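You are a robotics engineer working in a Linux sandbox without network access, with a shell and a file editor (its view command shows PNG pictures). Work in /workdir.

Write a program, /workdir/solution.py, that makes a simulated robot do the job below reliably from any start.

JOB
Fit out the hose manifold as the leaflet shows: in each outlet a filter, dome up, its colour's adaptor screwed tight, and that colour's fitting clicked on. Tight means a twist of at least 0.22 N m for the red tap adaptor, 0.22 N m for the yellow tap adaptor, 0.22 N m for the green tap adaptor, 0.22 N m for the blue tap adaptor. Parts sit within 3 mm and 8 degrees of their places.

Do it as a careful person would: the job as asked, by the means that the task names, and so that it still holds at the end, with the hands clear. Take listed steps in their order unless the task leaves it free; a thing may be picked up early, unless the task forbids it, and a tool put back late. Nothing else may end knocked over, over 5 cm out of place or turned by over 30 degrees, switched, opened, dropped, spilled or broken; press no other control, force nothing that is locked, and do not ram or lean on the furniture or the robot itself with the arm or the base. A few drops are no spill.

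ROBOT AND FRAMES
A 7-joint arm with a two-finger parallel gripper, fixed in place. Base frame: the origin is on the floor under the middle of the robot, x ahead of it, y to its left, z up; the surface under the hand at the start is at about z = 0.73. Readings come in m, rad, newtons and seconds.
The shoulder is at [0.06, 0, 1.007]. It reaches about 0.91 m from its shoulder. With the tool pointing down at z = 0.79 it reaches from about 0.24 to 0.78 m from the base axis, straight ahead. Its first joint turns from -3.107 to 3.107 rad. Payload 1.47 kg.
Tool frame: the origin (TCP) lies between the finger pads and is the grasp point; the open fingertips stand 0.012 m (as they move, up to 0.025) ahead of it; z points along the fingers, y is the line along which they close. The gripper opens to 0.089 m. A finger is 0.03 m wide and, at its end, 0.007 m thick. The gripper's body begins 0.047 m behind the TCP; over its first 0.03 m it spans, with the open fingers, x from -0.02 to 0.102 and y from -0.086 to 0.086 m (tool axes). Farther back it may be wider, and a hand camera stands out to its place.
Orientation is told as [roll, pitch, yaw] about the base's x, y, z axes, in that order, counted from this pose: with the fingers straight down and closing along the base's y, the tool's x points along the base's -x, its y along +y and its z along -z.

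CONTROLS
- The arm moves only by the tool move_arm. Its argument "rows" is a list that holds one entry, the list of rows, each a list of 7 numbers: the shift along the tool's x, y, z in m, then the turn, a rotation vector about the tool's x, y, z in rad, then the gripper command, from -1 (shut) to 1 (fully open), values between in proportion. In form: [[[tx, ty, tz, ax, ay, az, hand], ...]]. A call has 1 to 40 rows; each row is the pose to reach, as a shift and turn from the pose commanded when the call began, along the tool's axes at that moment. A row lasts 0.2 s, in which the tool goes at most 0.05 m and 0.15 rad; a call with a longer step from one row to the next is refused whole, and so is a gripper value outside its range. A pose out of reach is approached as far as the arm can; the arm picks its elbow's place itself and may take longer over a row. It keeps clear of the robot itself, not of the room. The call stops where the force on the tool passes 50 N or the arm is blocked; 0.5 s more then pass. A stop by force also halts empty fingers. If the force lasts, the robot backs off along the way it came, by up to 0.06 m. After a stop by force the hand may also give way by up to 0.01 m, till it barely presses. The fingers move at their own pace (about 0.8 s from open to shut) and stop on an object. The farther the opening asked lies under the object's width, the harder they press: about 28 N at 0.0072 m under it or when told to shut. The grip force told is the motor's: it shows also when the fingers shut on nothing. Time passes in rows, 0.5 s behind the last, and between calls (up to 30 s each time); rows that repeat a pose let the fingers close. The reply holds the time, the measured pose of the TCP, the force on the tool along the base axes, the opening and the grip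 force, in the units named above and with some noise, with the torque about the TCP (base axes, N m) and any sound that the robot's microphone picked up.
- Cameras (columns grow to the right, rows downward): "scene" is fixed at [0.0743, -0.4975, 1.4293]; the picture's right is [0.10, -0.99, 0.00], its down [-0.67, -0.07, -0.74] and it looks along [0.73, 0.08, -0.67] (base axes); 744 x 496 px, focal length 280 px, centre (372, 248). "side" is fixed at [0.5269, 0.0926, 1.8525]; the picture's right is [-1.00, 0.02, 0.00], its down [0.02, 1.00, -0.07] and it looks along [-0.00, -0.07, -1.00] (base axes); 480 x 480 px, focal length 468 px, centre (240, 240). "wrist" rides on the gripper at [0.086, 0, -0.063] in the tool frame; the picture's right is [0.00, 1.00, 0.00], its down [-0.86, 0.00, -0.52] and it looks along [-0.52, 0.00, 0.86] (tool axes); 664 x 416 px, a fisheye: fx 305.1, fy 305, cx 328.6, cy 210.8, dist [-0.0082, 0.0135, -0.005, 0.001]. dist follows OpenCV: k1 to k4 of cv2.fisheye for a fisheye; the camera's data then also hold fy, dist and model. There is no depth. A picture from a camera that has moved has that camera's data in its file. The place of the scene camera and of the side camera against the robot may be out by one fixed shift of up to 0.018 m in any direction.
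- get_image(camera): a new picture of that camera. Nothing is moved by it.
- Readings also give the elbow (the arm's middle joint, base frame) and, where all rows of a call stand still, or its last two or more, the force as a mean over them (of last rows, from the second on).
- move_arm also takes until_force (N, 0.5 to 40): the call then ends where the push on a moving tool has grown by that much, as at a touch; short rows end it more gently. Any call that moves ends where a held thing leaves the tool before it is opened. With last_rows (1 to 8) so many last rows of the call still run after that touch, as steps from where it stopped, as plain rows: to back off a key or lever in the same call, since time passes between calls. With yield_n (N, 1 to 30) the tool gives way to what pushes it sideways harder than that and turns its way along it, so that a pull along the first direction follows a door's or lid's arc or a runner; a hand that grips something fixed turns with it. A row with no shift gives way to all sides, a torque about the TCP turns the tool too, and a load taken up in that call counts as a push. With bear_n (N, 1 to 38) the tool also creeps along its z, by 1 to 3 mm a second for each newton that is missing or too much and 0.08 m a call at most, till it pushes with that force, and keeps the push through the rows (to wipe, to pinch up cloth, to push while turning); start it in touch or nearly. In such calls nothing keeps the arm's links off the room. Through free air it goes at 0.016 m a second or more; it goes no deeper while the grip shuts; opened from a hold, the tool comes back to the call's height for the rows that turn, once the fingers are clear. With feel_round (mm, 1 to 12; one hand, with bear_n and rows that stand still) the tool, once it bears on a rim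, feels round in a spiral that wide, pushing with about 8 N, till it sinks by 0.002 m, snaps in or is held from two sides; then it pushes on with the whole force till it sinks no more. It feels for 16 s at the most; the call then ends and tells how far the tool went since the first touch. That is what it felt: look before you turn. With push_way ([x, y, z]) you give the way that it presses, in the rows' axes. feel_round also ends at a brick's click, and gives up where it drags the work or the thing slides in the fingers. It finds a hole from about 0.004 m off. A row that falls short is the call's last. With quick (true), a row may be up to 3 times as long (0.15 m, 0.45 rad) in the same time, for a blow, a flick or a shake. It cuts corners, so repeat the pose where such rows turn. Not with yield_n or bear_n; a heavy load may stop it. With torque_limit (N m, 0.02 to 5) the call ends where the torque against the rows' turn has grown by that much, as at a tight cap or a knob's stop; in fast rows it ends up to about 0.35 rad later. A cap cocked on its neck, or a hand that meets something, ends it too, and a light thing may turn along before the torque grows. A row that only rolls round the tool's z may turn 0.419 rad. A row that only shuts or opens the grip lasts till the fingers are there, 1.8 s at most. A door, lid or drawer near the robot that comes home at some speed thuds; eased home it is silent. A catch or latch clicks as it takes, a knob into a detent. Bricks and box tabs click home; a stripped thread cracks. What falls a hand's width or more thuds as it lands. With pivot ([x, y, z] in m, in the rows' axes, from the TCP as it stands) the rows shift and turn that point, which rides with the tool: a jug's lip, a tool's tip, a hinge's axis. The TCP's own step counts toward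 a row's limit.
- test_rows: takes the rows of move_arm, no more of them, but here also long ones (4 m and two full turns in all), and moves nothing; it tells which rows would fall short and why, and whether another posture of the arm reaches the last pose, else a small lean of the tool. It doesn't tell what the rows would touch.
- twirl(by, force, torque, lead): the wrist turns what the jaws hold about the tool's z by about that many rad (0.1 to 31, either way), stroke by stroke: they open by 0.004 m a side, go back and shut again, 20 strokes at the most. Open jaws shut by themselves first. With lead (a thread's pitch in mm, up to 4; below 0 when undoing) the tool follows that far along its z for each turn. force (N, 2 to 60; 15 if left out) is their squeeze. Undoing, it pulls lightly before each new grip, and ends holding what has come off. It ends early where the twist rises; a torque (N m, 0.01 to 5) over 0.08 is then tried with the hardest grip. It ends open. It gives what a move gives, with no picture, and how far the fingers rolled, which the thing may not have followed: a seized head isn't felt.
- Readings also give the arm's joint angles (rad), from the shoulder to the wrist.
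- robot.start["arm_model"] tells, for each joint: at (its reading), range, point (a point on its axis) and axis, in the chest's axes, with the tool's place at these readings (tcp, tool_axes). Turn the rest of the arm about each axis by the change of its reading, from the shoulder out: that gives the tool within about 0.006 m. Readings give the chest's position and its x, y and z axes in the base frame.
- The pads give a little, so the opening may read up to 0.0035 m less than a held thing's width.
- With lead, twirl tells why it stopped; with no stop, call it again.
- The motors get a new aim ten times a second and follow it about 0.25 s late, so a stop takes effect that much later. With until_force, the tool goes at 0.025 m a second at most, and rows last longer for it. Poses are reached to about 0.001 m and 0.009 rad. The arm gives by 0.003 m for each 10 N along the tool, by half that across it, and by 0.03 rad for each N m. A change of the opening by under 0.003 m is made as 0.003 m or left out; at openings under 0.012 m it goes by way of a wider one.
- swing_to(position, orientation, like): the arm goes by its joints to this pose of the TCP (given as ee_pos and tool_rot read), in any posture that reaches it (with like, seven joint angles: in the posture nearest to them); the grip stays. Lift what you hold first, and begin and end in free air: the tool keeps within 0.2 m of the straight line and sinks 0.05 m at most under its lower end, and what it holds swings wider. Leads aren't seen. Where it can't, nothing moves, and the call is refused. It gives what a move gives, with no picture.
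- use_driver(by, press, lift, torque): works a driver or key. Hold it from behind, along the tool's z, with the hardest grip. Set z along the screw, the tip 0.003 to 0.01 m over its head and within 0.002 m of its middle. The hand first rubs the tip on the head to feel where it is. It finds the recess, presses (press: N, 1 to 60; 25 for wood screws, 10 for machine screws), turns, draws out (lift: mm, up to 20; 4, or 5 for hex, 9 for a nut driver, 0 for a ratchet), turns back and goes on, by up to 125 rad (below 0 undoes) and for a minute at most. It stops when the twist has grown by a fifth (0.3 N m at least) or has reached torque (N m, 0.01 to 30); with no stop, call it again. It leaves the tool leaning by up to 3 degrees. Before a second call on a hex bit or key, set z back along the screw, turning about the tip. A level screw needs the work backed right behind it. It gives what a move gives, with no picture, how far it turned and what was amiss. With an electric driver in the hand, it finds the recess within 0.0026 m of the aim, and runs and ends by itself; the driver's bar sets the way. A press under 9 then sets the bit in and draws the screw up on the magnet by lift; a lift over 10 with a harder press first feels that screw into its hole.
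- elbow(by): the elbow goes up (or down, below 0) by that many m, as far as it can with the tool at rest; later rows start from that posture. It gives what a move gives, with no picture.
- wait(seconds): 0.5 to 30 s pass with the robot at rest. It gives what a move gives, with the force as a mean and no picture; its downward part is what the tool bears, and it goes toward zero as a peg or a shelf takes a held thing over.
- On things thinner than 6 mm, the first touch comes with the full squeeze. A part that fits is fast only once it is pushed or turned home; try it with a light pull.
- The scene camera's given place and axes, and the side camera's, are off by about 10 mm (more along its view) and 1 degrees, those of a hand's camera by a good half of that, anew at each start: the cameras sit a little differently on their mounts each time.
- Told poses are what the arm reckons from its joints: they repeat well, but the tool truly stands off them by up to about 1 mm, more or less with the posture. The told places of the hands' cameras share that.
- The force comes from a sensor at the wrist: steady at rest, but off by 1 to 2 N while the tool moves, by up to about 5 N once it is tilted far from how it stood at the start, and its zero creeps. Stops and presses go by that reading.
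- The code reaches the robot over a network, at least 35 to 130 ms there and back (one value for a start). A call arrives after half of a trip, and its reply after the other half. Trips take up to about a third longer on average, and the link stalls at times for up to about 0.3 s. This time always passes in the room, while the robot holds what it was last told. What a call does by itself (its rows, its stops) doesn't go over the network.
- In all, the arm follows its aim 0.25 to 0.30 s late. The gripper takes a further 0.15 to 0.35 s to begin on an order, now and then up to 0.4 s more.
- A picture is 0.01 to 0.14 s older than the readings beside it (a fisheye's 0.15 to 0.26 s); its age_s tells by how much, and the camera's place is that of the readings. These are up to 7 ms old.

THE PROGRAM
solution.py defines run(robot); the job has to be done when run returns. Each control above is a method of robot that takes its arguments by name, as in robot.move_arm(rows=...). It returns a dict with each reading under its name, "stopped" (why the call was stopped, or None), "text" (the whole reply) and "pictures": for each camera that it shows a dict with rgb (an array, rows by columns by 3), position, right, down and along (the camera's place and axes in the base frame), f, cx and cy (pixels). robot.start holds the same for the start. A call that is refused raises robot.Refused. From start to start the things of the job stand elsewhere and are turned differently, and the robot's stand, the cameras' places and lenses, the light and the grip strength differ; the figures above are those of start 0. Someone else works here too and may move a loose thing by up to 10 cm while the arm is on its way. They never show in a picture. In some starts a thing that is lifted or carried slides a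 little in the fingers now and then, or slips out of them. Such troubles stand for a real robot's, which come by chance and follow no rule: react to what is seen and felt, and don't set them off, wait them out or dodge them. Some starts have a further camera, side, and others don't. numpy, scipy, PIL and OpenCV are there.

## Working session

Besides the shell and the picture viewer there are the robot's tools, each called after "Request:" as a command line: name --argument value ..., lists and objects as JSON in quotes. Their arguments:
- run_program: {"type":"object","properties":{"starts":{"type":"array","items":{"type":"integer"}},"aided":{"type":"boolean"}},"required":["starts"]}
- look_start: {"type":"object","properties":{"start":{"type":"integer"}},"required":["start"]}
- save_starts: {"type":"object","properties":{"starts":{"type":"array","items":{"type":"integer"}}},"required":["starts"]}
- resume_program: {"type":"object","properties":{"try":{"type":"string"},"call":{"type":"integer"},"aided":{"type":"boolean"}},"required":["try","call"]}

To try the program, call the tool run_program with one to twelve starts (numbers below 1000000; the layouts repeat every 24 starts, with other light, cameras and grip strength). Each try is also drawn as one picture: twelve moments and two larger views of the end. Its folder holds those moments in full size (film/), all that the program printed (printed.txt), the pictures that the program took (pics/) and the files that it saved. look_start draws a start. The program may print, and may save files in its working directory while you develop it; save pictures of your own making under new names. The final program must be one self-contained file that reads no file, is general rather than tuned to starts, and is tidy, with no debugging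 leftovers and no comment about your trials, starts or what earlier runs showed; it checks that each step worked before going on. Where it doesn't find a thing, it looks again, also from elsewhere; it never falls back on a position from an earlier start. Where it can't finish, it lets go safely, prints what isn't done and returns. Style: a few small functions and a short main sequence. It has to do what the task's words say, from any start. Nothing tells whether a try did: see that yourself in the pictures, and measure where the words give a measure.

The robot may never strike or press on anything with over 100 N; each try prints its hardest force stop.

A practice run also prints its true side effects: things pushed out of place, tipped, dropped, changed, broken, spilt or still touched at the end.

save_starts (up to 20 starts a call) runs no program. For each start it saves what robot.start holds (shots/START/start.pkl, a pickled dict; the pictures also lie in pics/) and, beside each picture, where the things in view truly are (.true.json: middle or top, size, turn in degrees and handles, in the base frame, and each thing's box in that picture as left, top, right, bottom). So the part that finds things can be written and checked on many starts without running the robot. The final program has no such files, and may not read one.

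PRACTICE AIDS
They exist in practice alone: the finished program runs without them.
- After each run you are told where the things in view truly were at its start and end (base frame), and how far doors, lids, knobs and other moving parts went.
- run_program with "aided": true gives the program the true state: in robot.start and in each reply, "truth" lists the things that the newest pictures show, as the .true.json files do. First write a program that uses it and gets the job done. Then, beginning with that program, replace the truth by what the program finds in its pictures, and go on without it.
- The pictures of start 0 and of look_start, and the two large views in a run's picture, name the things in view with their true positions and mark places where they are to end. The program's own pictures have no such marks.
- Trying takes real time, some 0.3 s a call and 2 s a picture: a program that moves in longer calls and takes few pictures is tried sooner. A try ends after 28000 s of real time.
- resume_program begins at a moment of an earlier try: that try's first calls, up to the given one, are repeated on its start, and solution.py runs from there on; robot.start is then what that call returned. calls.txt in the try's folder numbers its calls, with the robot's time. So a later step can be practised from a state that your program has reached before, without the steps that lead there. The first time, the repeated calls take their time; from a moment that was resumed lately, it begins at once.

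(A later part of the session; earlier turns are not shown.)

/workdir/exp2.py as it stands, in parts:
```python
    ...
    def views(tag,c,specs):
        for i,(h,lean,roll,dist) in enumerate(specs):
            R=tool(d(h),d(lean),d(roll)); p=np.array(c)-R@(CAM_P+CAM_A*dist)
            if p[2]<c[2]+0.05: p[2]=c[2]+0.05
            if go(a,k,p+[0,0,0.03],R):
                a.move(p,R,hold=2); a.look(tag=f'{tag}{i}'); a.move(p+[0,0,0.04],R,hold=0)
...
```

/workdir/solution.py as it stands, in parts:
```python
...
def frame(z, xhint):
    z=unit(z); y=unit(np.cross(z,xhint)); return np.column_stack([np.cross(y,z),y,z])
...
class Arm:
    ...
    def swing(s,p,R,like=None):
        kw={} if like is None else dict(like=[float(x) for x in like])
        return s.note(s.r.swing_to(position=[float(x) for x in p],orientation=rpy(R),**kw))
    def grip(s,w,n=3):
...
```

View /workdir/v/a.png

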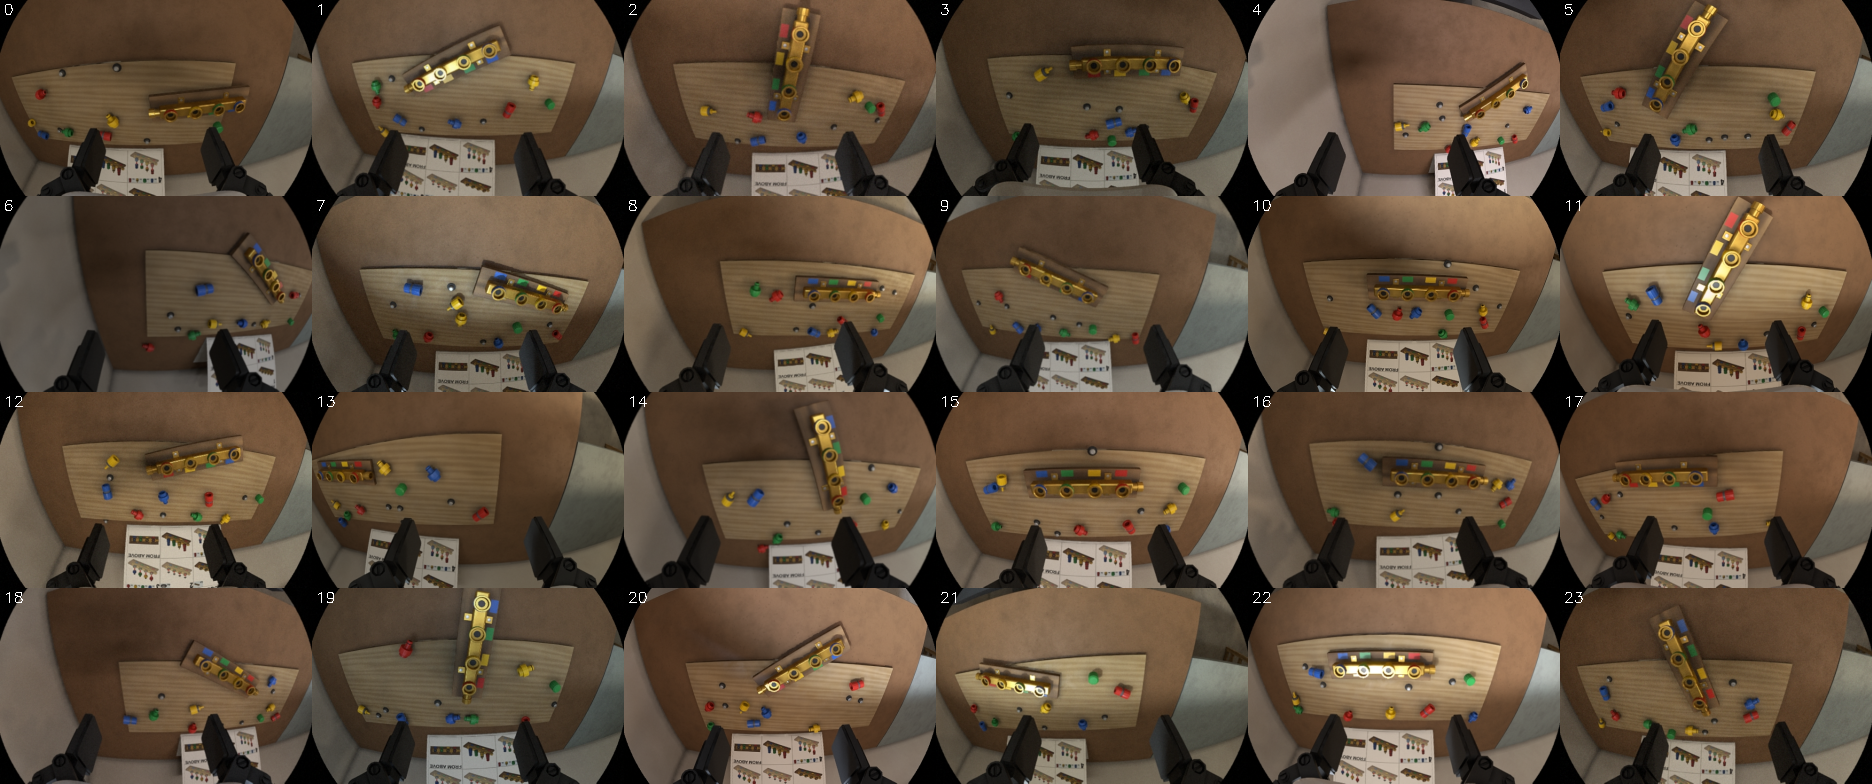

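```bash
cd /workdir; mkdir -p src; cat > src/a_shapes.py <<'E'
"""Fit out the hose manifold: four filters, then four tap adaptors, then four fittings.

The hand camera is calibrated on the manifold, and everything is located by fitting its outline to
the pictures. Parts that lie on their side or far away are first stood up within easy reach.
Lengths are in metres, angles in radians.
"""
from collections import namedtuple

import cv2
import numpy as np
from scipy.optimize import least_squares
from scipy.spatial.transform import Rotation

# ---------------------------------------------------------------- shapes

UP = np.array([0.0, 0.0, 1.0])
TABLE_Z = 0.73
BOARD_SIZE = np.array([0.8, 0.32, 0.012])
LEAFLET_HEIGHT, LEAFLET_LEAN = 0.28, 0.25
COLOURS = ("red", "yellow", "green", "blue")

# The manifold's frame lies under its plate, midway between the outlets; x runs from red to blue.
OUTLET_X = dict(zip(COLOURS, (-0.105, -0.035, 0.035, 0.105)))
PLATE_SIZE = np.array([0.324, 0.09, 0.016])
TAG_Y, TAG_Z, TAG_HALF = -0.033, 0.0165, (0.016, 0.009)
BAR_WIDTH, BAR_TOP = 0.032, 0.047
SEAT_Z, RIM_Z = 0.046, 0.058
HOLE_R, BORE_R, RIM_R = 0.0077, 0.0143, 0.018

# A part is a stack of sections (from, to, lower radius, upper radius, is grey), held by one of them.
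Kind = namedtuple("Kind", "name sections grip length profile")


def make_kind(name, sections_mm, grip):
    sections = [(*(np.array(s[:4]) / 1000), s[4]) for s in sections_mm]
    corners = [c for h0, h1, r0, r1, _ in sections for c in ((h0, r0), (h1, r1))]
    return Kind(name, sections, sections[grip], sections[-1][1], np.array(list(dict.fromkeys(corners))))


SLEEVE = [(0, 24, 15.8, 15.8, False), (24, 31, 13.3, 13.3, True)]
FILTER = make_kind("filter", [(0, 2.5, 12.5, 12.5, True), (2.5, 11.5, 7, 7, True), (11.5, 14.7, 7, 4.6, True)], 1)
ADAPTOR = make_kind("adaptor", [(0, 10, 13, 13, False), (10, 25, 17.7, 17.7, False), (25, 44.5, 7.8, 7.8, False),
                                (44.5, 47, 7.8, 5.5, False)], 1)
COUPLER = make_kind("coupler", SLEEVE + [(31, 48, 14.3, 14.3, False), (48, 50, 14.3, 12.4, False)], 0)
REDUCER = make_kind("reducer", SLEEVE + [(31, 35, 8, 8, False), (35, 37, 8, 3.5, False), (37, 52, 3.5, 3.5, False)], 0)
END_STOP = make_kind("end stop", [(0, 27, 15.9, 15.9, False), (27, 31.7, 15.9, 12, False)], 0)
FITTING = dict(zip(COLOURS, (COUPLER, REDUCER, END_STOP, COUPLER)))


class Trouble(Exception):
    """A step did not work out."""


def unit(v):
    v = np.asarray(v, float)
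    return v / np.maximum(np.linalg.norm(v, axis=-1, keepdims=True), 1e-12)


def rot(vector):
    return Rotation.from_rotvec(vector).as_matrix()


def rotvec(matrix):
    return Rotation.from_matrix(matrix).as_rotvec()


def yawed(angle):
    return rot(np.multiply.outer(angle, UP))


def angle_between(a, b):
    return np.arccos(np.clip(np.sum(unit(a) * unit(b), -1), -1, 1))


def turn_onto(a, b):
    """The shortest rotation that takes direction a to direction b."""
    return rot(unit(np.cross(a, b) + [1e-9, 0, 0]) * angle_between(a, b)[..., None])


def grid(*ranges):
    return np.stack(np.meshgrid(*ranges, indexing="ij"), -1).reshape(-1, len(ranges))


def circle(radius, z, count):
    """Points on a level circle round the z axis, and their tangents."""
    a = np.linspace(0, 2 * np.pi, count, endpoint=False)
    return np.c_[radius * np.cos(a), radius * np.sin(a), 0 * a + z], np.c_[-np.sin(a), np.cos(a), 0 * a]


def rectangle(middle, half, step):
    """Points on the sides of a level rectangle, and their tangents."""
    pieces = []
    for k in (0, 1):
        along, across = np.eye(3)[k], np.eye(3)[1 - k]
        t, side = grid(np.linspace(-0.8, 0.8, int(2 * half[k] / step)) * half[k], [-half[1 - k], half[1 - k]]).T
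        pieces.append((middle + np.outer(t, along) + np.outer(side, across), np.tile(along, (len(t), 1))))
    return joined(pieces)


def joined(pieces):
    return tuple(np.concatenate(column) for column in zip(*pieces))


def outside_by(excess):
    """Signed distance to a solid, from how far a point exceeds each of its extents."""
    return np.linalg.norm(np.maximum(excess, 0), axis=-1) + np.minimum(excess.max(-1), 0)


def box_distance(points, middle, size):
    return outside_by(np.abs(points - middle) - np.asarray(size) / 2)


def cylinder_distance(points, radius, z0, z1):
    return outside_by(np.stack([np.hypot(points[..., 0], points[..., 1]) - radius,
                                np.abs(points[..., 2] - (z0 + z1) / 2) - (z1 - z0) / 2], -1))


class Body:
    """A rigid thing with its origin p and axes R in the base frame."""

    def __init__(self, p, R):
        self.p, self.R = np.array(p, float), np.array(R, float)

    def local(self, points):
        return (points - self.p) @ self.R

    def world(self, points):
        return np.asarray(points) @ self.R.T + self.p

    @property
    def axis(self):
        return self.R[:, 2]

    def hides(self, points, eye):
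        """Which of these points (own frame) the body itself hides from the eye."""
        steps = np.arange(0.001, 0.07, 0.0012)[:, None]
        return self.contains(points[:, None] + unit(eye - points)[:, None] * steps).any(1)


class Board(Body):
    """Its origin is the middle of its top."""

    def outline(self, eye):
        return rectangle(np.zeros(3), BOARD_SIZE / 2, 0.012)

    def distance(self, points):
        return box_distance(self.local(points), -UP * BOARD_SIZE / 2, BOARD_SIZE)

    def inset(self, points):
        """How far inside the board's edge the points are, seen from above."""
        return -outside_by(np.abs(self.local(points)[..., :2]) - BOARD_SIZE[:2] / 2)


class Leaflet(Body):
    """Its origin is the middle of its front foot edge; x points into it, z up its face."""

    def __init__(self, p, R, width):
        super().__init__(p, R)
        self.width = width

    def distance(self, points):
        return box_distance(self.local(points), [0.1, 0, LEAFLET_HEIGHT / 2], [0.2, self.width, LEAFLET_HEIGHT])


class Manifold(Body):
    def __init__(self, p, R):
        super().__init__(p, R)
        self.tops = dict.fromkeys(COLOURS, RIM_Z)

    def outlet(self, colour, z=RIM_Z):
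        return self.world([OUTLET_X[colour], 0, z])

    def contains(self, points):
        solid = box_distance(points, UP * BAR_TOP / 2, [0.27, BAR_WIDTH, BAR_TOP]) < 0
        for colour, x in OUTLET_X.items():
            r, z = np.hypot(points[..., 0] - x, points[..., 1]), points[..., 2]
            solid |= (r < RIM_R - 0.0005) & (z < self.tops[colour] - 0.001)
            solid &= ~((r < BORE_R) & (z > SEAT_Z - 0.002) & (self.tops[colour] == RIM_Z))
        return solid

    def outline(self, eye):
        pieces = []
        for colour, x in OUTLET_X.items():
            pieces.append(rectangle(np.array([x, TAG_Y, TAG_Z]), TAG_HALF, 0.003))
            if self.tops[colour] <= RIM_Z + 0.004:
                rings = [circle(BORE_R, RIM_Z - 0.0007, 16), circle(RIM_R - 0.0002, RIM_Z - 0.0007, 16)]
                rings += [circle(HOLE_R, SEAT_Z, 24)] if self.tops[colour] == RIM_Z else []
                pieces += [(points + [x, 0, 0], tangents) for points, tangents in rings]
        points, tangents = joined(pieces)
        seen = ~self.hides(points, eye)
        return points[seen], tangents[seen]

    def distance(self, points):
        points = self.local(points)
        solids = [box_distance(points, UP * PLATE_SIZE / 2, PLATE_SIZE),
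                  box_distance(points, [-0.015, 0, BAR_TOP / 2], [0.3, BAR_WIDTH, BAR_TOP])]
        solids += [cylinder_distance(points - [x, 0, 0], RIM_R, 0, self.tops[c]) for c, x in OUTLET_X.items()]
        return np.min(solids, 0)


class Part(Body):
    """Its origin is midway along its axis, which points to the end that is uppermost once fitted."""

    def __init__(self, kind, colour, p, axis):
        super().__init__(p, turn_onto(UP, axis))
        self.kind, self.colour = kind, colour
        self.base = -UP * kind.length / 2

    def __str__(self):
        return self.kind.name if self.kind is FILTER else f"{self.colour} {self.kind.name}"

    def at(self, p, axis):
        return Part(self.kind, self.colour, p, axis)

    def depth(self, axis):
        """How far the part reaches below its middle with its axis that way."""
        h, r = self.kind.profile.T
        return np.max(r * np.hypot(axis[0], axis[1]) - (h + self.base[2]) * axis[2])

    def contains(self, points):
        h, r = self.kind.profile.T
        radius = np.interp(points[..., 2] - self.base[2], h + 1e-8 * np.arange(len(h)), r, left=0, right=0)
        return np.hypot(points[..., 0], points[..., 1]) < radius - 0.0002

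    def outline(self, eye):
        pieces = [circle(r, h, max(10, int(r * 2000))) for h, r in self.kind.profile]
        x, y, z = eye - self.base
        for h0, h1, r0, r1, _ in self.kind.sections:
            slope = (r1 - r0) / (h1 - h0)
            cosine = (r0 + slope * (z - h0)) / max(np.hypot(x, y), 1e-6)
            if abs(cosine) < 1:
                h, a = grid(np.arange(h0 + 0.001, h1, 0.002), np.arctan2(y, x) + np.arccos(cosine) * np.array([-1, 1])).T
                out = np.c_[np.cos(a), np.sin(a), 0 * a]
                pieces.append((out * (r0 + slope * (h - h0))[:, None] + np.outer(h, UP), out * slope + UP))
        points, tangents = joined(pieces)
        seen = ~self.hides(points + self.base, eye)
        return points[seen] + self.base, tangents[seen]

    def distance(self, points):
        points = self.local(points) - self.base
        return np.min([cylinder_distance(points, r0, h0, h1) for h0, h1, r0, _, _ in self.kind.sections], 0)


E
cat > src/b_arm.py <<'E'
# ---------------------------------------------------------------- arm and gripper

TOOL_DOWN = np.diag([-1.0, 1.0, -1.0])
FULL_OPENING = 0.089
PAD_HALF_WIDTH, PAD_LENGTH = 0.015, 0.038
CAMERA_AT = np.array([0.086, 0.0, -0.063])
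CAMERA_TILT = 0.545


def fingertip(opening):
    """How far the fingertips stand ahead of the TCP; they swing on links."""
    return np.sqrt(0.055 ** 2 - (opening / 2 - 0.009) ** 2) - 0.0299


def tool_axes(heading, lean=0.0, roll=0.0):
    """Fingers down with the camera toward the heading; a lean lifts the camera's side."""
    return yawed(heading + np.pi) @ TOOL_DOWN @ rot([0, lean, 0]) @ rot([roll, 0, 0])


def hand_spheres(opening):
    """Rows of x, y, z, radius that cover the hand and wrist, in the tool frame."""
    tip, face = fingertip(opening), opening / 2
    side = [(x, face + outer * (0.007 + 0.15 * back), tip - back, 0.0)
            for x, outer, back in grid([-0.015, -0.005, 0.005, 0.015], [0, 1], [0, 0.01, 0.025, 0.04])]
    side += [(0, face + 0.022, tip - 0.06, 0.022), (0, face / 2 + 0.03, -0.065, 0.026), (0, 0.025, -0.095, 0.04),
             (-0.016, 0.03, -0.051, 0.009), (-0.016, 0.01, -0.051, 0.009), (0.016, 0.02, -0.051, 0.009),
             (0.098, 0.014, -0.051, 0.009), (0.075, 0.014, -0.055, 0.012), (0.05, 0.01, -0.08, 0.025)]
    middle = [(0.097, 0, -0.08, 0.028)] + [(0, 0, -z, 0.052) for z in (0.13, 0.17, 0.21, 0.25, 0.29)]
    return np.vstack([side, np.array(side) * [1, -1, 1, 1], middle])


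class Kinematics:
    """The arm's model, worked on many postures at once."""

    def __init__(self, start):
        model, axes, origin = start["arm_model"], np.array(start["chest axes"]), np.array(start["chest position"])
        self.at = np.array(model["at"])
        self.low, self.high = np.array(model["range"]).T
        self.points, self.axes = model["point"] @ axes + origin, unit(model["axis"] @ axes)
        self.tcp, self.tool = model["tcp"] @ axes + origin, rot(rotvec((model["tool_axes"] @ axes).T))
        self.shoulder = self.points[1]

    def forward(self, q):
        """TCP, tool axes, and a point on each joint's axis with that axis."""
        R, shift, points, axes = np.tile(np.eye(3), (len(q), 1, 1)), 0.0, [], []
        for j in range(7):
            points.append(R @ self.points[j] + shift)
            axes.append(R @ self.axes[j])
            R = R @ rot(np.outer(q[:, j] - self.at[j], self.axes[j]))
            shift = points[-1] - R @ self.points[j]
        return R @ self.tcp + shift, R @ self.tool, np.stack(points, 1), np.stack(axes, 1)

    def solve(self, p, R, near=None):
        """Elbow-up postures for these poses, and which of them truly get there."""
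        p, R = np.reshape(p, (-1, 3)), np.reshape(R, (-1, 3, 3))
        q = np.tile([0, 0.3, 0, 1.5, 0, 1.2, 0.0] if near is None else near, (len(p), 1))
        if near is None:
            wrist = p - 0.25 * R[:, :, 2] - self.shoulder
            q[:, 0] = np.arctan2(wrist[:, 1], wrist[:, 0])
            rest = self.forward(q)[1].transpose(0, 2, 1) @ R
            q[:, 6] = np.arctan2(rest[:, 1, 0] - rest[:, 0, 1], rest[:, 0, 0] + rest[:, 1, 1])
        for step in range(30):
            tcp, tool, points, axes = self.forward(q)
            error = np.hstack([p - tcp, 0.3 * rotvec(R @ tool.transpose(0, 2, 1))])[..., None]
            Jt = np.concatenate([np.cross(axes, tcp[:, None] - points), 0.3 * axes], 2)
            J, pull = Jt.transpose(0, 2, 1), (q * [0, 0, -0.3, 0, -0.05, 0, 0] * (step < 22))[..., None]
            change = (pull + Jt @ np.linalg.solve(J @ Jt + 2e-4 * np.eye(6), error - J @ pull))[..., 0]
            q = q + change / np.maximum(1, 2 * np.abs(change).max(1, keepdims=True))
            q[:, 6] = (q[:, 6] + np.pi) % (2 * np.pi) - np.pi
            q[:, :6] = np.clip(q[:, :6], np.maximum(self.low + 0.12, [-9, -9, -9, 0.62, -9, -9, -9])[:6], self.high[:6] - 0.15)
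        return q, (np.linalg.norm(error[..., 0], axis=1) < 0.001) & (np.abs(q[:, 6]) < self.high[6] - 0.15)

    def arm_spheres(self, q):
        """Middles and radii of spheres that cover the forearm."""
        _, _, points, axes = self.forward(q)
        elbow, wrist = points[:, 3], points[:, 5]
        middles = [wrist + side * axes[:, 5] for side in (-0.04, 0.04)]
        middles += [wrist + share * (elbow - wrist) for share in (0.2, 0.45, 0.7, 1.0)]
        return np.stack(middles, 1), np.array([0.06, 0.06, 0.08, 0.085, 0.085, 0.08])


class Arm:
    """Moves in the base frame, with the newest readings."""

    def __init__(self, robot):
        self.robot, self.reply = robot, robot.start
        self.model = Kinematics(robot.start)
        self.asked = FULL_OPENING
        self.mount = np.zeros(6)

    def call(self, control, **arguments):
        try:
            self.reply = getattr(self.robot, control)(**arguments)
        except self.robot.Refused as refusal:
            raise Trouble(f"{control} was refused: {refusal}") from None
        return self.reply

    @property
    def p(self):
        return np.array(self.reply["ee_pos"])

    @property
    def R(self):
        return Rotation.from_euler("xyz", self.reply["tool_rot"]).as_matrix() @ TOOL_DOWN

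    @property
    def q(self):
        return np.array(self.reply["joint angles"])

    @property
    def opening(self):
        return self.reply["gripper_width"]

    def rows(self, steps, **options):
        """Runs steps of shift and turn in the tool's axes; tells why they were stopped, if so."""
        hand = float(np.clip(2 * self.asked / FULL_OPENING - 1, -1, 1))
        return self.call("move_arm", rows=[[[*map(float, s), hand] for s in steps]], **options)["stopped"]

    def move(self, p, R=None, step=0.025, turn=0.1, **options):
        """Goes straight to the pose; tells why it was stopped, if so."""
        way = np.r_[(p - self.p) @ self.R, np.zeros(3) if R is None else rotvec(self.R.T @ R)]
        count = min(40, 1 + int(max(np.linalg.norm(way[:3]) / step, np.linalg.norm(way[3:]) / turn)))
        return self.rows([way * k / count for k in range(1, count + 1)], **options)

    def swing(self, q):
        p, R = (value[0] for value in self.model.forward(q[None])[:2])
        angles = Rotation.from_matrix(R @ TOOL_DOWN).as_euler("xyz")
        return self.call("swing_to", position=p.tolist(), orientation=angles.tolist(), like=q.tolist())["stopped"]

    def grip(self, opening):
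        self.asked = opening
        self.rows([np.zeros(6)] * 2)

    def force(self):
        """The force on the tool at rest."""
        return np.array(self.call("wait", seconds=0.5)["mean force"])

    def look(self):
        self.force()
        picture = self.robot.get_image(camera="wrist")["pictures"]["wrist"]
        return View(picture, self.mount, Body(self.p, self.R), self.opening)


E
cat > src/c_vision.py <<'E'
# ---------------------------------------------------------------- pictures

# hue from, hue to (degrees) and least saturation
HUES = {"red": (-25, 13, 0.36), "yellow": (35, 65, 0.66), "green": (80, 170, 0.22), "blue": (190, 255, 0.25)}


class View:
    """A picture of the hand camera. The mount (shift, turn) corrects its told place and is shared."""

    def __init__(self, picture, mount, tool, opening):
        self.mount, self.tool, self.opening = mount, tool, opening
        self.told = Body(picture["position"], rot(rotvec(np.c_[picture["right"], picture["down"], picture["along"]])))
        self.focal = np.array([picture["f"], picture["fy"]])
        self.centre = np.array([picture["cx"], picture["cy"]]) - 0.5
        self.bend = np.r_[np.asarray(picture["dist"])[::-1], 1.0]
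        self.rgb = picture["rgb"]
        self.size = np.array(self.rgb.shape[1::-1])

    @property
    def eye(self):
        return Body(self.told.world(self.mount[:3]), self.told.R @ rot(self.mount[3:]))

    def project(self, points):
        x = self.eye.local(points)
        off_axis = np.arctan2(np.hypot(x[..., 0], x[..., 1]), x[..., 2])[..., None]
        return unit(x[..., :2]) * off_axis * np.polyval(self.bend, off_axis ** 2) * self.focal + self.centre

    def rays(self, pixels):
        x = (pixels - self.centre) / self.focal
        off_axis = bent = np.linalg.norm(x, axis=-1, keepdims=True)
        for _ in range(3):
            off_axis = bent / np.polyval(self.bend, off_axis ** 2)
        return np.concatenate([unit(x) * np.sin(off_axis), np.cos(off_axis)], -1) @ self.eye.R.T

    def on_level(self, pixels, z):
        rays = self.rays(pixels)
        return self.eye.p + rays * (z - self.eye.p[2]) / np.minimum(rays[..., 2:], -1e-3)

    def shows(self, points, margin=0.001):
        """Which points are inside the picture and not behind a finger."""
        pixels = self.project(points)
        seen = np.all((pixels > 6) & (pixels < self.size - [7, 40]), -1)
        seen &= np.linalg.norm((pixels - self.centre) / self.focal, axis=-1) < 1.0
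        eye, tip, face = self.tool.local(self.eye.p), fingertip(self.opening), self.opening / 2
        way = self.tool.local(points) - eye + 1e-9
        for low, high in (([-0.015, face, tip - 0.02], [0.015, face + 0.008, tip]),
                          ([-0.015, face, tip - 0.05], [0.015, face + 0.016, tip - 0.015]),
                          ([-0.018, face, -0.1], [0.018, face + 0.045, tip - 0.043])):
            for mirror in (np.ones(3), np.array([1, -1, 1])):
                a, b = ((np.array(low) - margin) * mirror - eye) / way, ((np.array(high) + margin) * mirror - eye) / way
                seen &= np.minimum(a, b).max(-1) > np.minimum(np.maximum(a, b).min(-1), 0.97)
        return seen

    def hsv(self):
        hsv = cv2.cvtColor(cv2.GaussianBlur(self.rgb.astype(np.float32) / 255, (0, 0), 0.8), cv2.COLOR_RGB2HSV)
        hsv[..., 0] = (hsv[..., 0] + 60) % 360 - 60
        return hsv

    def masks(self):
        """For each colour, and for grey and black, which pixels show it."""
        hue, saturation, value = cv2.split(self.hsv())
        masks = {colour: (hue > low) & (hue < high) & (saturation > least) & (value > 0.06)
                 for colour, (low, high, least) in HUES.items()}
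        masks["grey"] = (saturation * value < 0.21 * value + 0.012) & ~masks["green"] & ~masks["blue"]
        return {colour: mask.astype(np.float32) for colour, mask in masks.items()}

    def edges(self, pixels, normals, reach):
        """How far along each normal the best edge lies, and how strong it is."""
        image = cv2.GaussianBlur(self.rgb.astype(np.float32), (0, 0), 0.6)
        image = 1.6 * image - image.mean(2, keepdims=True)
        t = np.arange(-reach - 1, reach + 1.1, 0.5)
        lines = pixels[:, None] + normals[:, None] * t[:, None]
        across = (normals[:, ::-1] * [-1, 1])[:, None]
        profiles = sum(sample(image, lines + k * across, cv2.INTER_CUBIC) for k in (-1, 0, 1)) / 3
        slope, t = np.linalg.norm(profiles[:, 2:] - profiles[:, :-2], axis=2), t[2:-2]
        before, here, after = slope[:, :-2], slope[:, 1:-1], slope[:, 2:]
        peaks = here * (here >= before) * (here >= after)
        best = np.arange(len(pixels)), np.argmax(peaks * np.exp(-0.75 * (t / reach) ** 2), 1)
        finer = (before - after)[best] / np.minimum((before - 2 * here + after)[best], -1e-6)
        return t[best[1]] + 0.25 * np.clip(finer, -2, 2), peaks[best]


def sample(image, pixels, method=cv2.INTER_LINEAR):
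    """The image's values at a two-dimensional array of pixels."""
    return cv2.remap(image, pixels.astype(np.float32), None, method)


def blobs(mask, least):
    """Middles and areas of the mask's patches."""
    _, _, stats, middles = cv2.connectedComponentsWithStats(mask.astype(np.uint8))
    areas = stats[1:, cv2.CC_STAT_AREA]
    return middles[1:][areas >= least], areas[areas >= least]


def edge_terms(body, view, reach, screens):
    """Per outline point: how its pixel follows the body's pose, its edge's offset and strength."""
    eye = view.eye.p
    points, tangents = body.outline(body.local(eye))
    points, tangents = body.world(points), tangents @ body.R.T
    seen = view.shows(points)
    for screen in screens:
        seen &= ~screen.hides(screen.local(points), screen.local(eye))
    if not seen.any():
        return np.zeros((0, 6)), np.zeros(0), np.zeros(0)
    points, tangents = points[seen], tangents[seen]
    pixels = view.project(points)
    normals = unit(view.project(points + 1e-5 * tangents) - pixels)[:, ::-1] * [-1, 1]
    slopes = np.stack([np.sum((view.project(points + 1e-5 * e) - pixels) * normals, 1) for e in np.eye(3)], 1) * 1e5
    return np.hstack([slopes, np.cross(points - body.p, slopes)]), *view.edges(pixels, normals, reach)


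def refine(body, views, spread, axes=np.eye(3), reaches=(5, 3, 2, 2), screens=()):
    """Moves the body's outline onto the pictures' edges; tells what share of it then lies on one.

    The spread says how far the pose may be off, as shifts and turns along the given axes.
    """
    basis = np.kron(np.eye(2), axes) * spread
    moved = np.zeros(6)
    for reach in reaches:
        J, offsets, strengths = joined([edge_terms(body, view, reach, screens) for view in views])
        if len(offsets) < 20:
            return 0.0
        J, change = J @ basis, np.zeros(6)
        for scale in (reach, reach / 2, reach / 4, reach / 5):
            weights = np.minimum(strengths / 15, 1) ** 2 / (1 + ((offsets - J @ change) / scale) ** 2) / scale
            change = np.linalg.solve(J.T * weights @ J + 8 * np.eye(6), J.T * weights @ offsets - 8 * moved)
        moved += change
        body.p, body.R = body.p + (basis @ change)[:3], rot((basis @ change)[3:]) @ body.R
    return np.mean((np.abs(offsets - J @ change) < 0.9) & (strengths > 3))


def top_view(views, values, z, xs, ys):
    """Per-pixel values of several pictures, averaged on a level grid; NaN where none shows it."""
    points = grid(xs, ys, [z]).reshape(len(xs), len(ys), 3)
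    total, weight = 0.0, 0.0
    for view in views:
        share = view.shows(points, 0.006) * unit(view.eye.p - points)[..., 2] ** 6
        total, weight = total + share * sample(values(view), view.project(points)), weight + share
    return total / np.where(weight > 0, weight, np.nan)


# ---------------------------------------------------------------- finding the board and the manifold

def find_board(views, z):
    """The rectangle whose inside is yellower than the table round it."""
    cell = 0.005
    xs, ys = np.arange(0.2, 1.05, cell), np.arange(-0.75, 0.85, cell)
    hue = top_view(views, lambda view: view.hsv()[..., 0], z, xs, ys)
    hue = np.nan_to_num(np.clip(hue - np.nanmedian(hue), -7, 7)).astype(np.float32)
    offsets = np.arange(-90, 91) * cell
    best = None
    for yaw in np.radians(np.arange(0, 180, 1.5)):
        inset = Board(np.zeros(3), yawed(yaw)).inset(grid(offsets, offsets, [0])).reshape(len(offsets), -1)
        inner, outer = (inset > 0) & (inset < 0.03), (inset < 0) & (inset > -0.03)
        contrast = cv2.filter2D(hue, -1, inner / inner.sum() - outer / outer.sum(), borderType=cv2.BORDER_CONSTANT)
        _, score, _, (j, i) = cv2.minMaxLoc(contrast)
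        if best is None or score > best[0]:
            best = score, Board([xs[i], ys[j], z], yawed(yaw))
    if best[0] < 2:
        return None
    refine(best[1], views, [0.01, 0.01, 1e-6, 1e-6, 1e-6, 0.02], reaches=(5, 3, 2))
    return best[1]


def find_leaflet(views, board):
    """The white sheet behind the board; where it is not made out, all of that side is kept clear."""
    back = board.R[:, 1] * np.sign(board.R[0, 1])
    axes = np.c_[back, np.cross(UP, back), UP]
    xs, ys = np.arange(0.5, 1.05, 0.004), np.arange(-0.7, 0.8, 0.004)
    white = top_view(views, lambda view: view.masks()["grey"] * (view.hsv()[..., 2] > 0.2), TABLE_Z, xs, ys) > 0.5
    white = cv2.morphologyEx(white.astype(np.uint8), cv2.MORPH_OPEN, np.ones((3, 3)))
    behind, along, _ = ((grid(xs, ys, [TABLE_Z]) - board.p) @ axes).T
    white = white.ravel() * (behind > BOARD_SIZE[1] / 2) * (behind < BOARD_SIZE[1] / 2 + 0.12) * (np.abs(along) < 0.45)
    _, labels, stats, _ = cv2.connectedComponentsWithStats(white.reshape(len(xs), -1).astype(np.uint8))
    sheet = np.isin(labels.ravel(), 1 + np.flatnonzero(stats[1:, cv2.CC_STAT_AREA] > 100))
    front, ends = BOARD_SIZE[1] / 2 + 0.02, (-0.5, 0.5)
    if sheet.sum() > 400:
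        front = np.percentile(behind[sheet], 1) - 0.003
        ends = np.percentile(along[sheet & (behind < front + 0.025)], [0.5, 99.5])
    foot = board.p + axes @ [front, np.mean(ends), TABLE_Z - board.p[2]]
    return Leaflet(foot, axes @ rot([0, LEAFLET_LEAN, 0]), ends[1] - ends[0] + 0.01)


def manifold_match(manifold, view, masks, shifts=np.zeros((1, 2))):
    """For each shift in pixels, how well the tags and the bar show their colours."""
    brass = np.maximum(masks["yellow"], (view.rgb.min(2) > 110) & (view.rgb[..., 0] > 215))
    patches = [(masks[c], grid(x + np.linspace(-0.014, 0.014, 5), TAG_Y + np.linspace(-0.007, 0.007, 4), [TAG_Z]))
               for c, x in OUTLET_X.items()]
    patches.append((brass, grid(np.add.outer([-0.07, 0, 0.07], [-0.01, 0, 0.01]).ravel(), [-0.013, 0, 0.013], [BAR_TOP])))
    score = 0.0
    for mask, points in patches:
        pixels = view.project(manifold.world(points))
        score = score + sample(mask, pixels + shifts[:, None]).mean(1) / len(patches)
    return score


def find_manifold(views, z):
    """The best pose that a pair of patches gives, taken for two of the colour tags."""
    best = 0.55, None, None
    for view in views:
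        masks = view.masks()
        spots = {c: view.on_level(blobs(masks[c], 15)[0], z + TAG_Z) for c in ("red", "green", "blue")}
        for first, second in (("red", "blue"), ("red", "green"), ("green", "blue")):
            apart = OUTLET_X[second] - OUTLET_X[first]
            for a, b in ((a, b) for a in spots[first] for b in spots[second]):
                if abs(np.linalg.norm(b - a) / apart - 1) < 0.12:
                    R = yawed(np.arctan2(*(b - a)[1::-1]))
                    manifold = Manifold((a + b) / 2 - R @ [OUTLET_X[first] + apart / 2, TAG_Y, TAG_Z], R)
                    score = manifold_match(manifold, view, masks)[0]
                    if score > best[0]:
                        best = score, manifold, view
    _, manifold, view = best
    if manifold is not None:
        refine(manifold, [view], [0.01, 0.01, 0.005, 0.03, 0.05, 0.05], manifold.R)
    return manifold


def sight_manifold(manifold, view):
    """The manifold as this one picture shows it, up to some centimetres from its supposed place."""
    shifts = grid(np.arange(-44, 45, 2), np.arange(-44, 45, 2))
    score = manifold_match(manifold, view, view.masks(), shifts)
    middle = manifold.world(UP * TAG_Z)
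    shift = shifts[score > score.max() - 0.02].mean(0)
    seen = Manifold(manifold.p + view.on_level(view.project(middle) + shift, middle[2]) - middle, manifold.R)
    seen.tops = manifold.tops
    share = refine(seen, [view], [0.01, 0.01, 0.01, 0.05, 0.05, 0.05], reaches=(9, 6, 4, 3, 2, 2))
    return seen if share > 0.55 else None


def solve_mount(sightings):
    """Sets the camera's mount so that the pictures agree on one manifold; gives that and the misfit."""
    marks = np.vstack([grid(list(OUTLET_X.values()), [0], [SEAT_Z, RIM_Z]),
                       grid(list(OUTLET_X.values()), [TAG_Y - 0.009, TAG_Y + 0.009], [TAG_Z])])
    pixels = [view.project(seen.world(marks)) for view, seen in sightings]
    shown = [view.shows(seen.world(marks)) for view, seen in sightings]
    mount, first = sightings[0][0].mount, sightings[0][1]

    def posed(x):
        return Manifold(first.p + x[6:9], rot(x[9:]) @ first.R)

    def misfit(x):
        mount[:] = x[:6]
        points = posed(x).world(marks)
        errors = [(view.project(points) - seen)[used].ravel() for (view, _), seen, used in zip(sightings, pixels, shown)]
        return np.concatenate(errors + [x[:6] * 30])

    x = least_squares(misfit, np.r_[mount, np.zeros(6)], loss="soft_l1", f_scale=0.4, x_scale=1e-3).x
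    return posed(x), np.sqrt(np.mean(misfit(x) ** 2))


# ---------------------------------------------------------------- finding the parts

def silhouette(part, view, corner, size):
    """A window of the picture as the part would fill it: 1 for its colour and 2 for grey."""
    window = np.zeros((size, size), np.uint8)
    level = (part.local(view.eye.p) - part.base)[2]
    ring = circle(1.0, 0.0, 16)[0]
    sections = sorted(part.kind.sections, key=lambda s: -max(s[0] - level, level - s[1]))
    points = np.array([[ring * s[2] + UP * s[0], ring * s[3] + UP * s[1]] for s in sections]).reshape(-1, 32, 3)
    for pixels, section in zip(view.project(part.world(points + part.base)) - corner, sections):
        cv2.fillConvexPoly(window, cv2.convexHull(np.round(pixels * 8).astype(np.int32)), 1 + section[4], shift=3)
    return window


class Patch:
    """The colours that a picture shows round a place, to be matched with parts."""

    def __init__(self, view, colour, place, play):
        self.view = view
        scale = view.focal[0] / np.linalg.norm(place - view.eye.p)
        self.size, self.play = int(0.08 * scale), int(play * scale)
        self.rim = np.ones((2 * max(1, round(0.0025 * scale)) + 1,) * 2, np.uint8)
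        self.corner = np.round(view.project(place) - self.size / 2)
        span = np.arange(-self.play, self.size + self.play)
        pixels = self.corner + np.stack(np.meshgrid(span, span), -1)
        known = view.shows(view.eye.p + view.rays(pixels) * view.focal[0] / scale, 0.002).astype(np.float32)
        masks = view.masks()
        self.grey = sample(masks["grey"], pixels) * known
        self.colour = sample(masks[colour], pixels) * known
        self.known = known

    def match(self, part):
        """How well the part fits at its best shift (1 is perfect), and its middle's pixel then."""
        window = silhouette(part, self.view, self.corner, self.size)
        solid = np.minimum(window, 1)
        rim = (cv2.dilate(solid, self.rim) - solid).astype(np.float32)
        own = (window == (2 if part.kind is FILTER else 1)).astype(np.float32)
        band = solid - own
        gain = cv2.matchTemplate(self.colour, own - band - rim, cv2.TM_CCORR)
        if band.any():
            gain += cv2.matchTemplate(self.grey, band, cv2.TM_CCORR)
        shown = cv2.matchTemplate(self.known, own + band, cv2.TM_CCORR)
        _, score, _, shift = cv2.minMaxLoc(gain / np.maximum(shown, 0.8 * solid.sum()))
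        return score, self.view.project(part.p) + shift - self.play


def meeting_point(views, pixels, z):
    """Where the rays through these pixels meet, leaning to the level z where they say little."""
    A, b = 0.01 * np.outer(UP, UP), 0.01 * UP * z
    for view, pixel in zip(views, pixels):
        ray = view.rays(pixel)
        across = np.eye(3) - np.outer(ray, ray)
        A, b = A + across, b + across @ view.eye.p
    return np.linalg.solve(A, b)


def trial_axes():
    rings = [circle(np.sin(tilt), np.cos(tilt), count)[0] for tilt, count in
             ((0.0, 1), (0.45, 6), (0.95, 12), (np.pi / 2, 20), (2.05, 14), (np.pi, 1))]
    return np.vstack(rings)


def recognise(views, colour, place, floor, play=0.015):
    """The part of that colour near the place, with how well it matches the pictures."""
    patches = [Patch(view, colour, place, play) for view in views]
    kinds = [FILTER] if colour == "grey" else [ADAPTOR, FITTING[colour]]
    trials = []
    for part in (Part(kind, colour, place, axis) for kind in kinds for axis in trial_axes()):
        scores, pixels = zip(*(patch.match(part) for patch in patches))
        trials.append((np.mean(scores), part, pixels))
    trials.sort(key=lambda trial: -trial[0])
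    chosen = []
    for _, part, pixels in trials[:25]:
        if len(chosen) < 4 and not any(c.kind is part.kind and c.axis @ part.axis > 0.8 for c in chosen):
            chosen.append(part.at(meeting_point(views, pixels, floor + part.depth(part.axis)), part.axis))
    results = []
    for part in chosen + [c.at(c.p, -c.axis) for c in chosen[:1]]:
        share = refine(part, views, [0.005, 0.005, 0.005, 0.25, 0.25, 0.25], reaches=(4, 3, 2, 2))
        results.append((np.mean([Patch(view, colour, part.p, 0.002).match(part)[0] for view in views]) + 0.3 * share, part))
    return max(results, key=lambda result: result[0])


E
cat > build.sh <<'E'
#!/bin/bash
cd /workdir; cat src/[a-e]_*.py > lib.py; cat lib.py $@ > solution.py
E
chmod +x build.sh; ./build.sh; python3 -c "import lib"
```

```text
(no output)
```

```bash
cd /workdir; cat > dev_hook.py <<'E'


# ---- dev only
import pickle as _pk, time as _time
np.set_printoptions(precision=4, suppress=True, linewidth=160)
_look = Arm.look
_count = [0]
def _logged_look(self):
    v = _look(self)
    _pk.dump(dict(told=(v.told.p, v.told.R), tool=(v.tool.p, v.tool.R), opening=v.opening, mount=v.mount.copy(), q=self.q,
                  jpg=cv2.imencode('.png', v.rgb)[1], focal=v.focal, centre=v.centre, bend=v.bend, t=self.reply['t'], truth=self.reply.get('truth')), open(f'view{_count[0]:03d}.pkl', 'wb'))
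    v.index = _count[0]
    _count[0] += 1
    return v
Arm.look = _logged_look
E
cat > exp3.py <<'E'
def run(robot):
    arm=Arm(robot); views=[]
    def goto(p,R):
        q,ok=arm.model.solve(p,R)
        if not ok[0]: print('unreachable',p); return False
        arm.swing(q[0]); return True
    ys=[-0.36,-0.12,0.12,0.36]
    if arm.p[1]>0: ys=ys[::-1]
    for y in ys:
        R=tool_axes(0,0.4)
        if goto([0.57,y,1.12]-R@CAMERA_AT,R): views.append(arm.look())
    t=_time.time(); m=find_manifold(views,0.742); print('manifold',m.p,rotvec(m.R),_time.time()-t)
    h=np.arctan2(*(-m.R[1::-1,1])); S=[]
    for dh,lean,roll in [(0,0.4,0),(0,0,0),(1.57,0.2,0.2),(-1.57,0.2,-0.2),(3.14,0.6,0),(2.4,0.45,0.2),(-2.4,0.45,-0.2)]:
        R=tool_axes(h+dh,lean,roll); look=R@[-np.sin(CAMERA_TILT),0,np.cos(CAMERA_TILT)]
        if goto(m.world([0,-0.015,0.04])-0.22*look-R@CAMERA_AT,R):
            v=arm.look(); s=sight_manifold(m,v); print(dh,look@m.R,None if s is None else s.p)
            if s: S.append((v,s))
    m,e=solve_mount(S); print('mount',arm.mount*1000,e,m.p,rotvec(m.R))
    robot.get_image(camera='scene')
E
./build.sh dev_hook.py exp3.py
```

```text
(no output)
```

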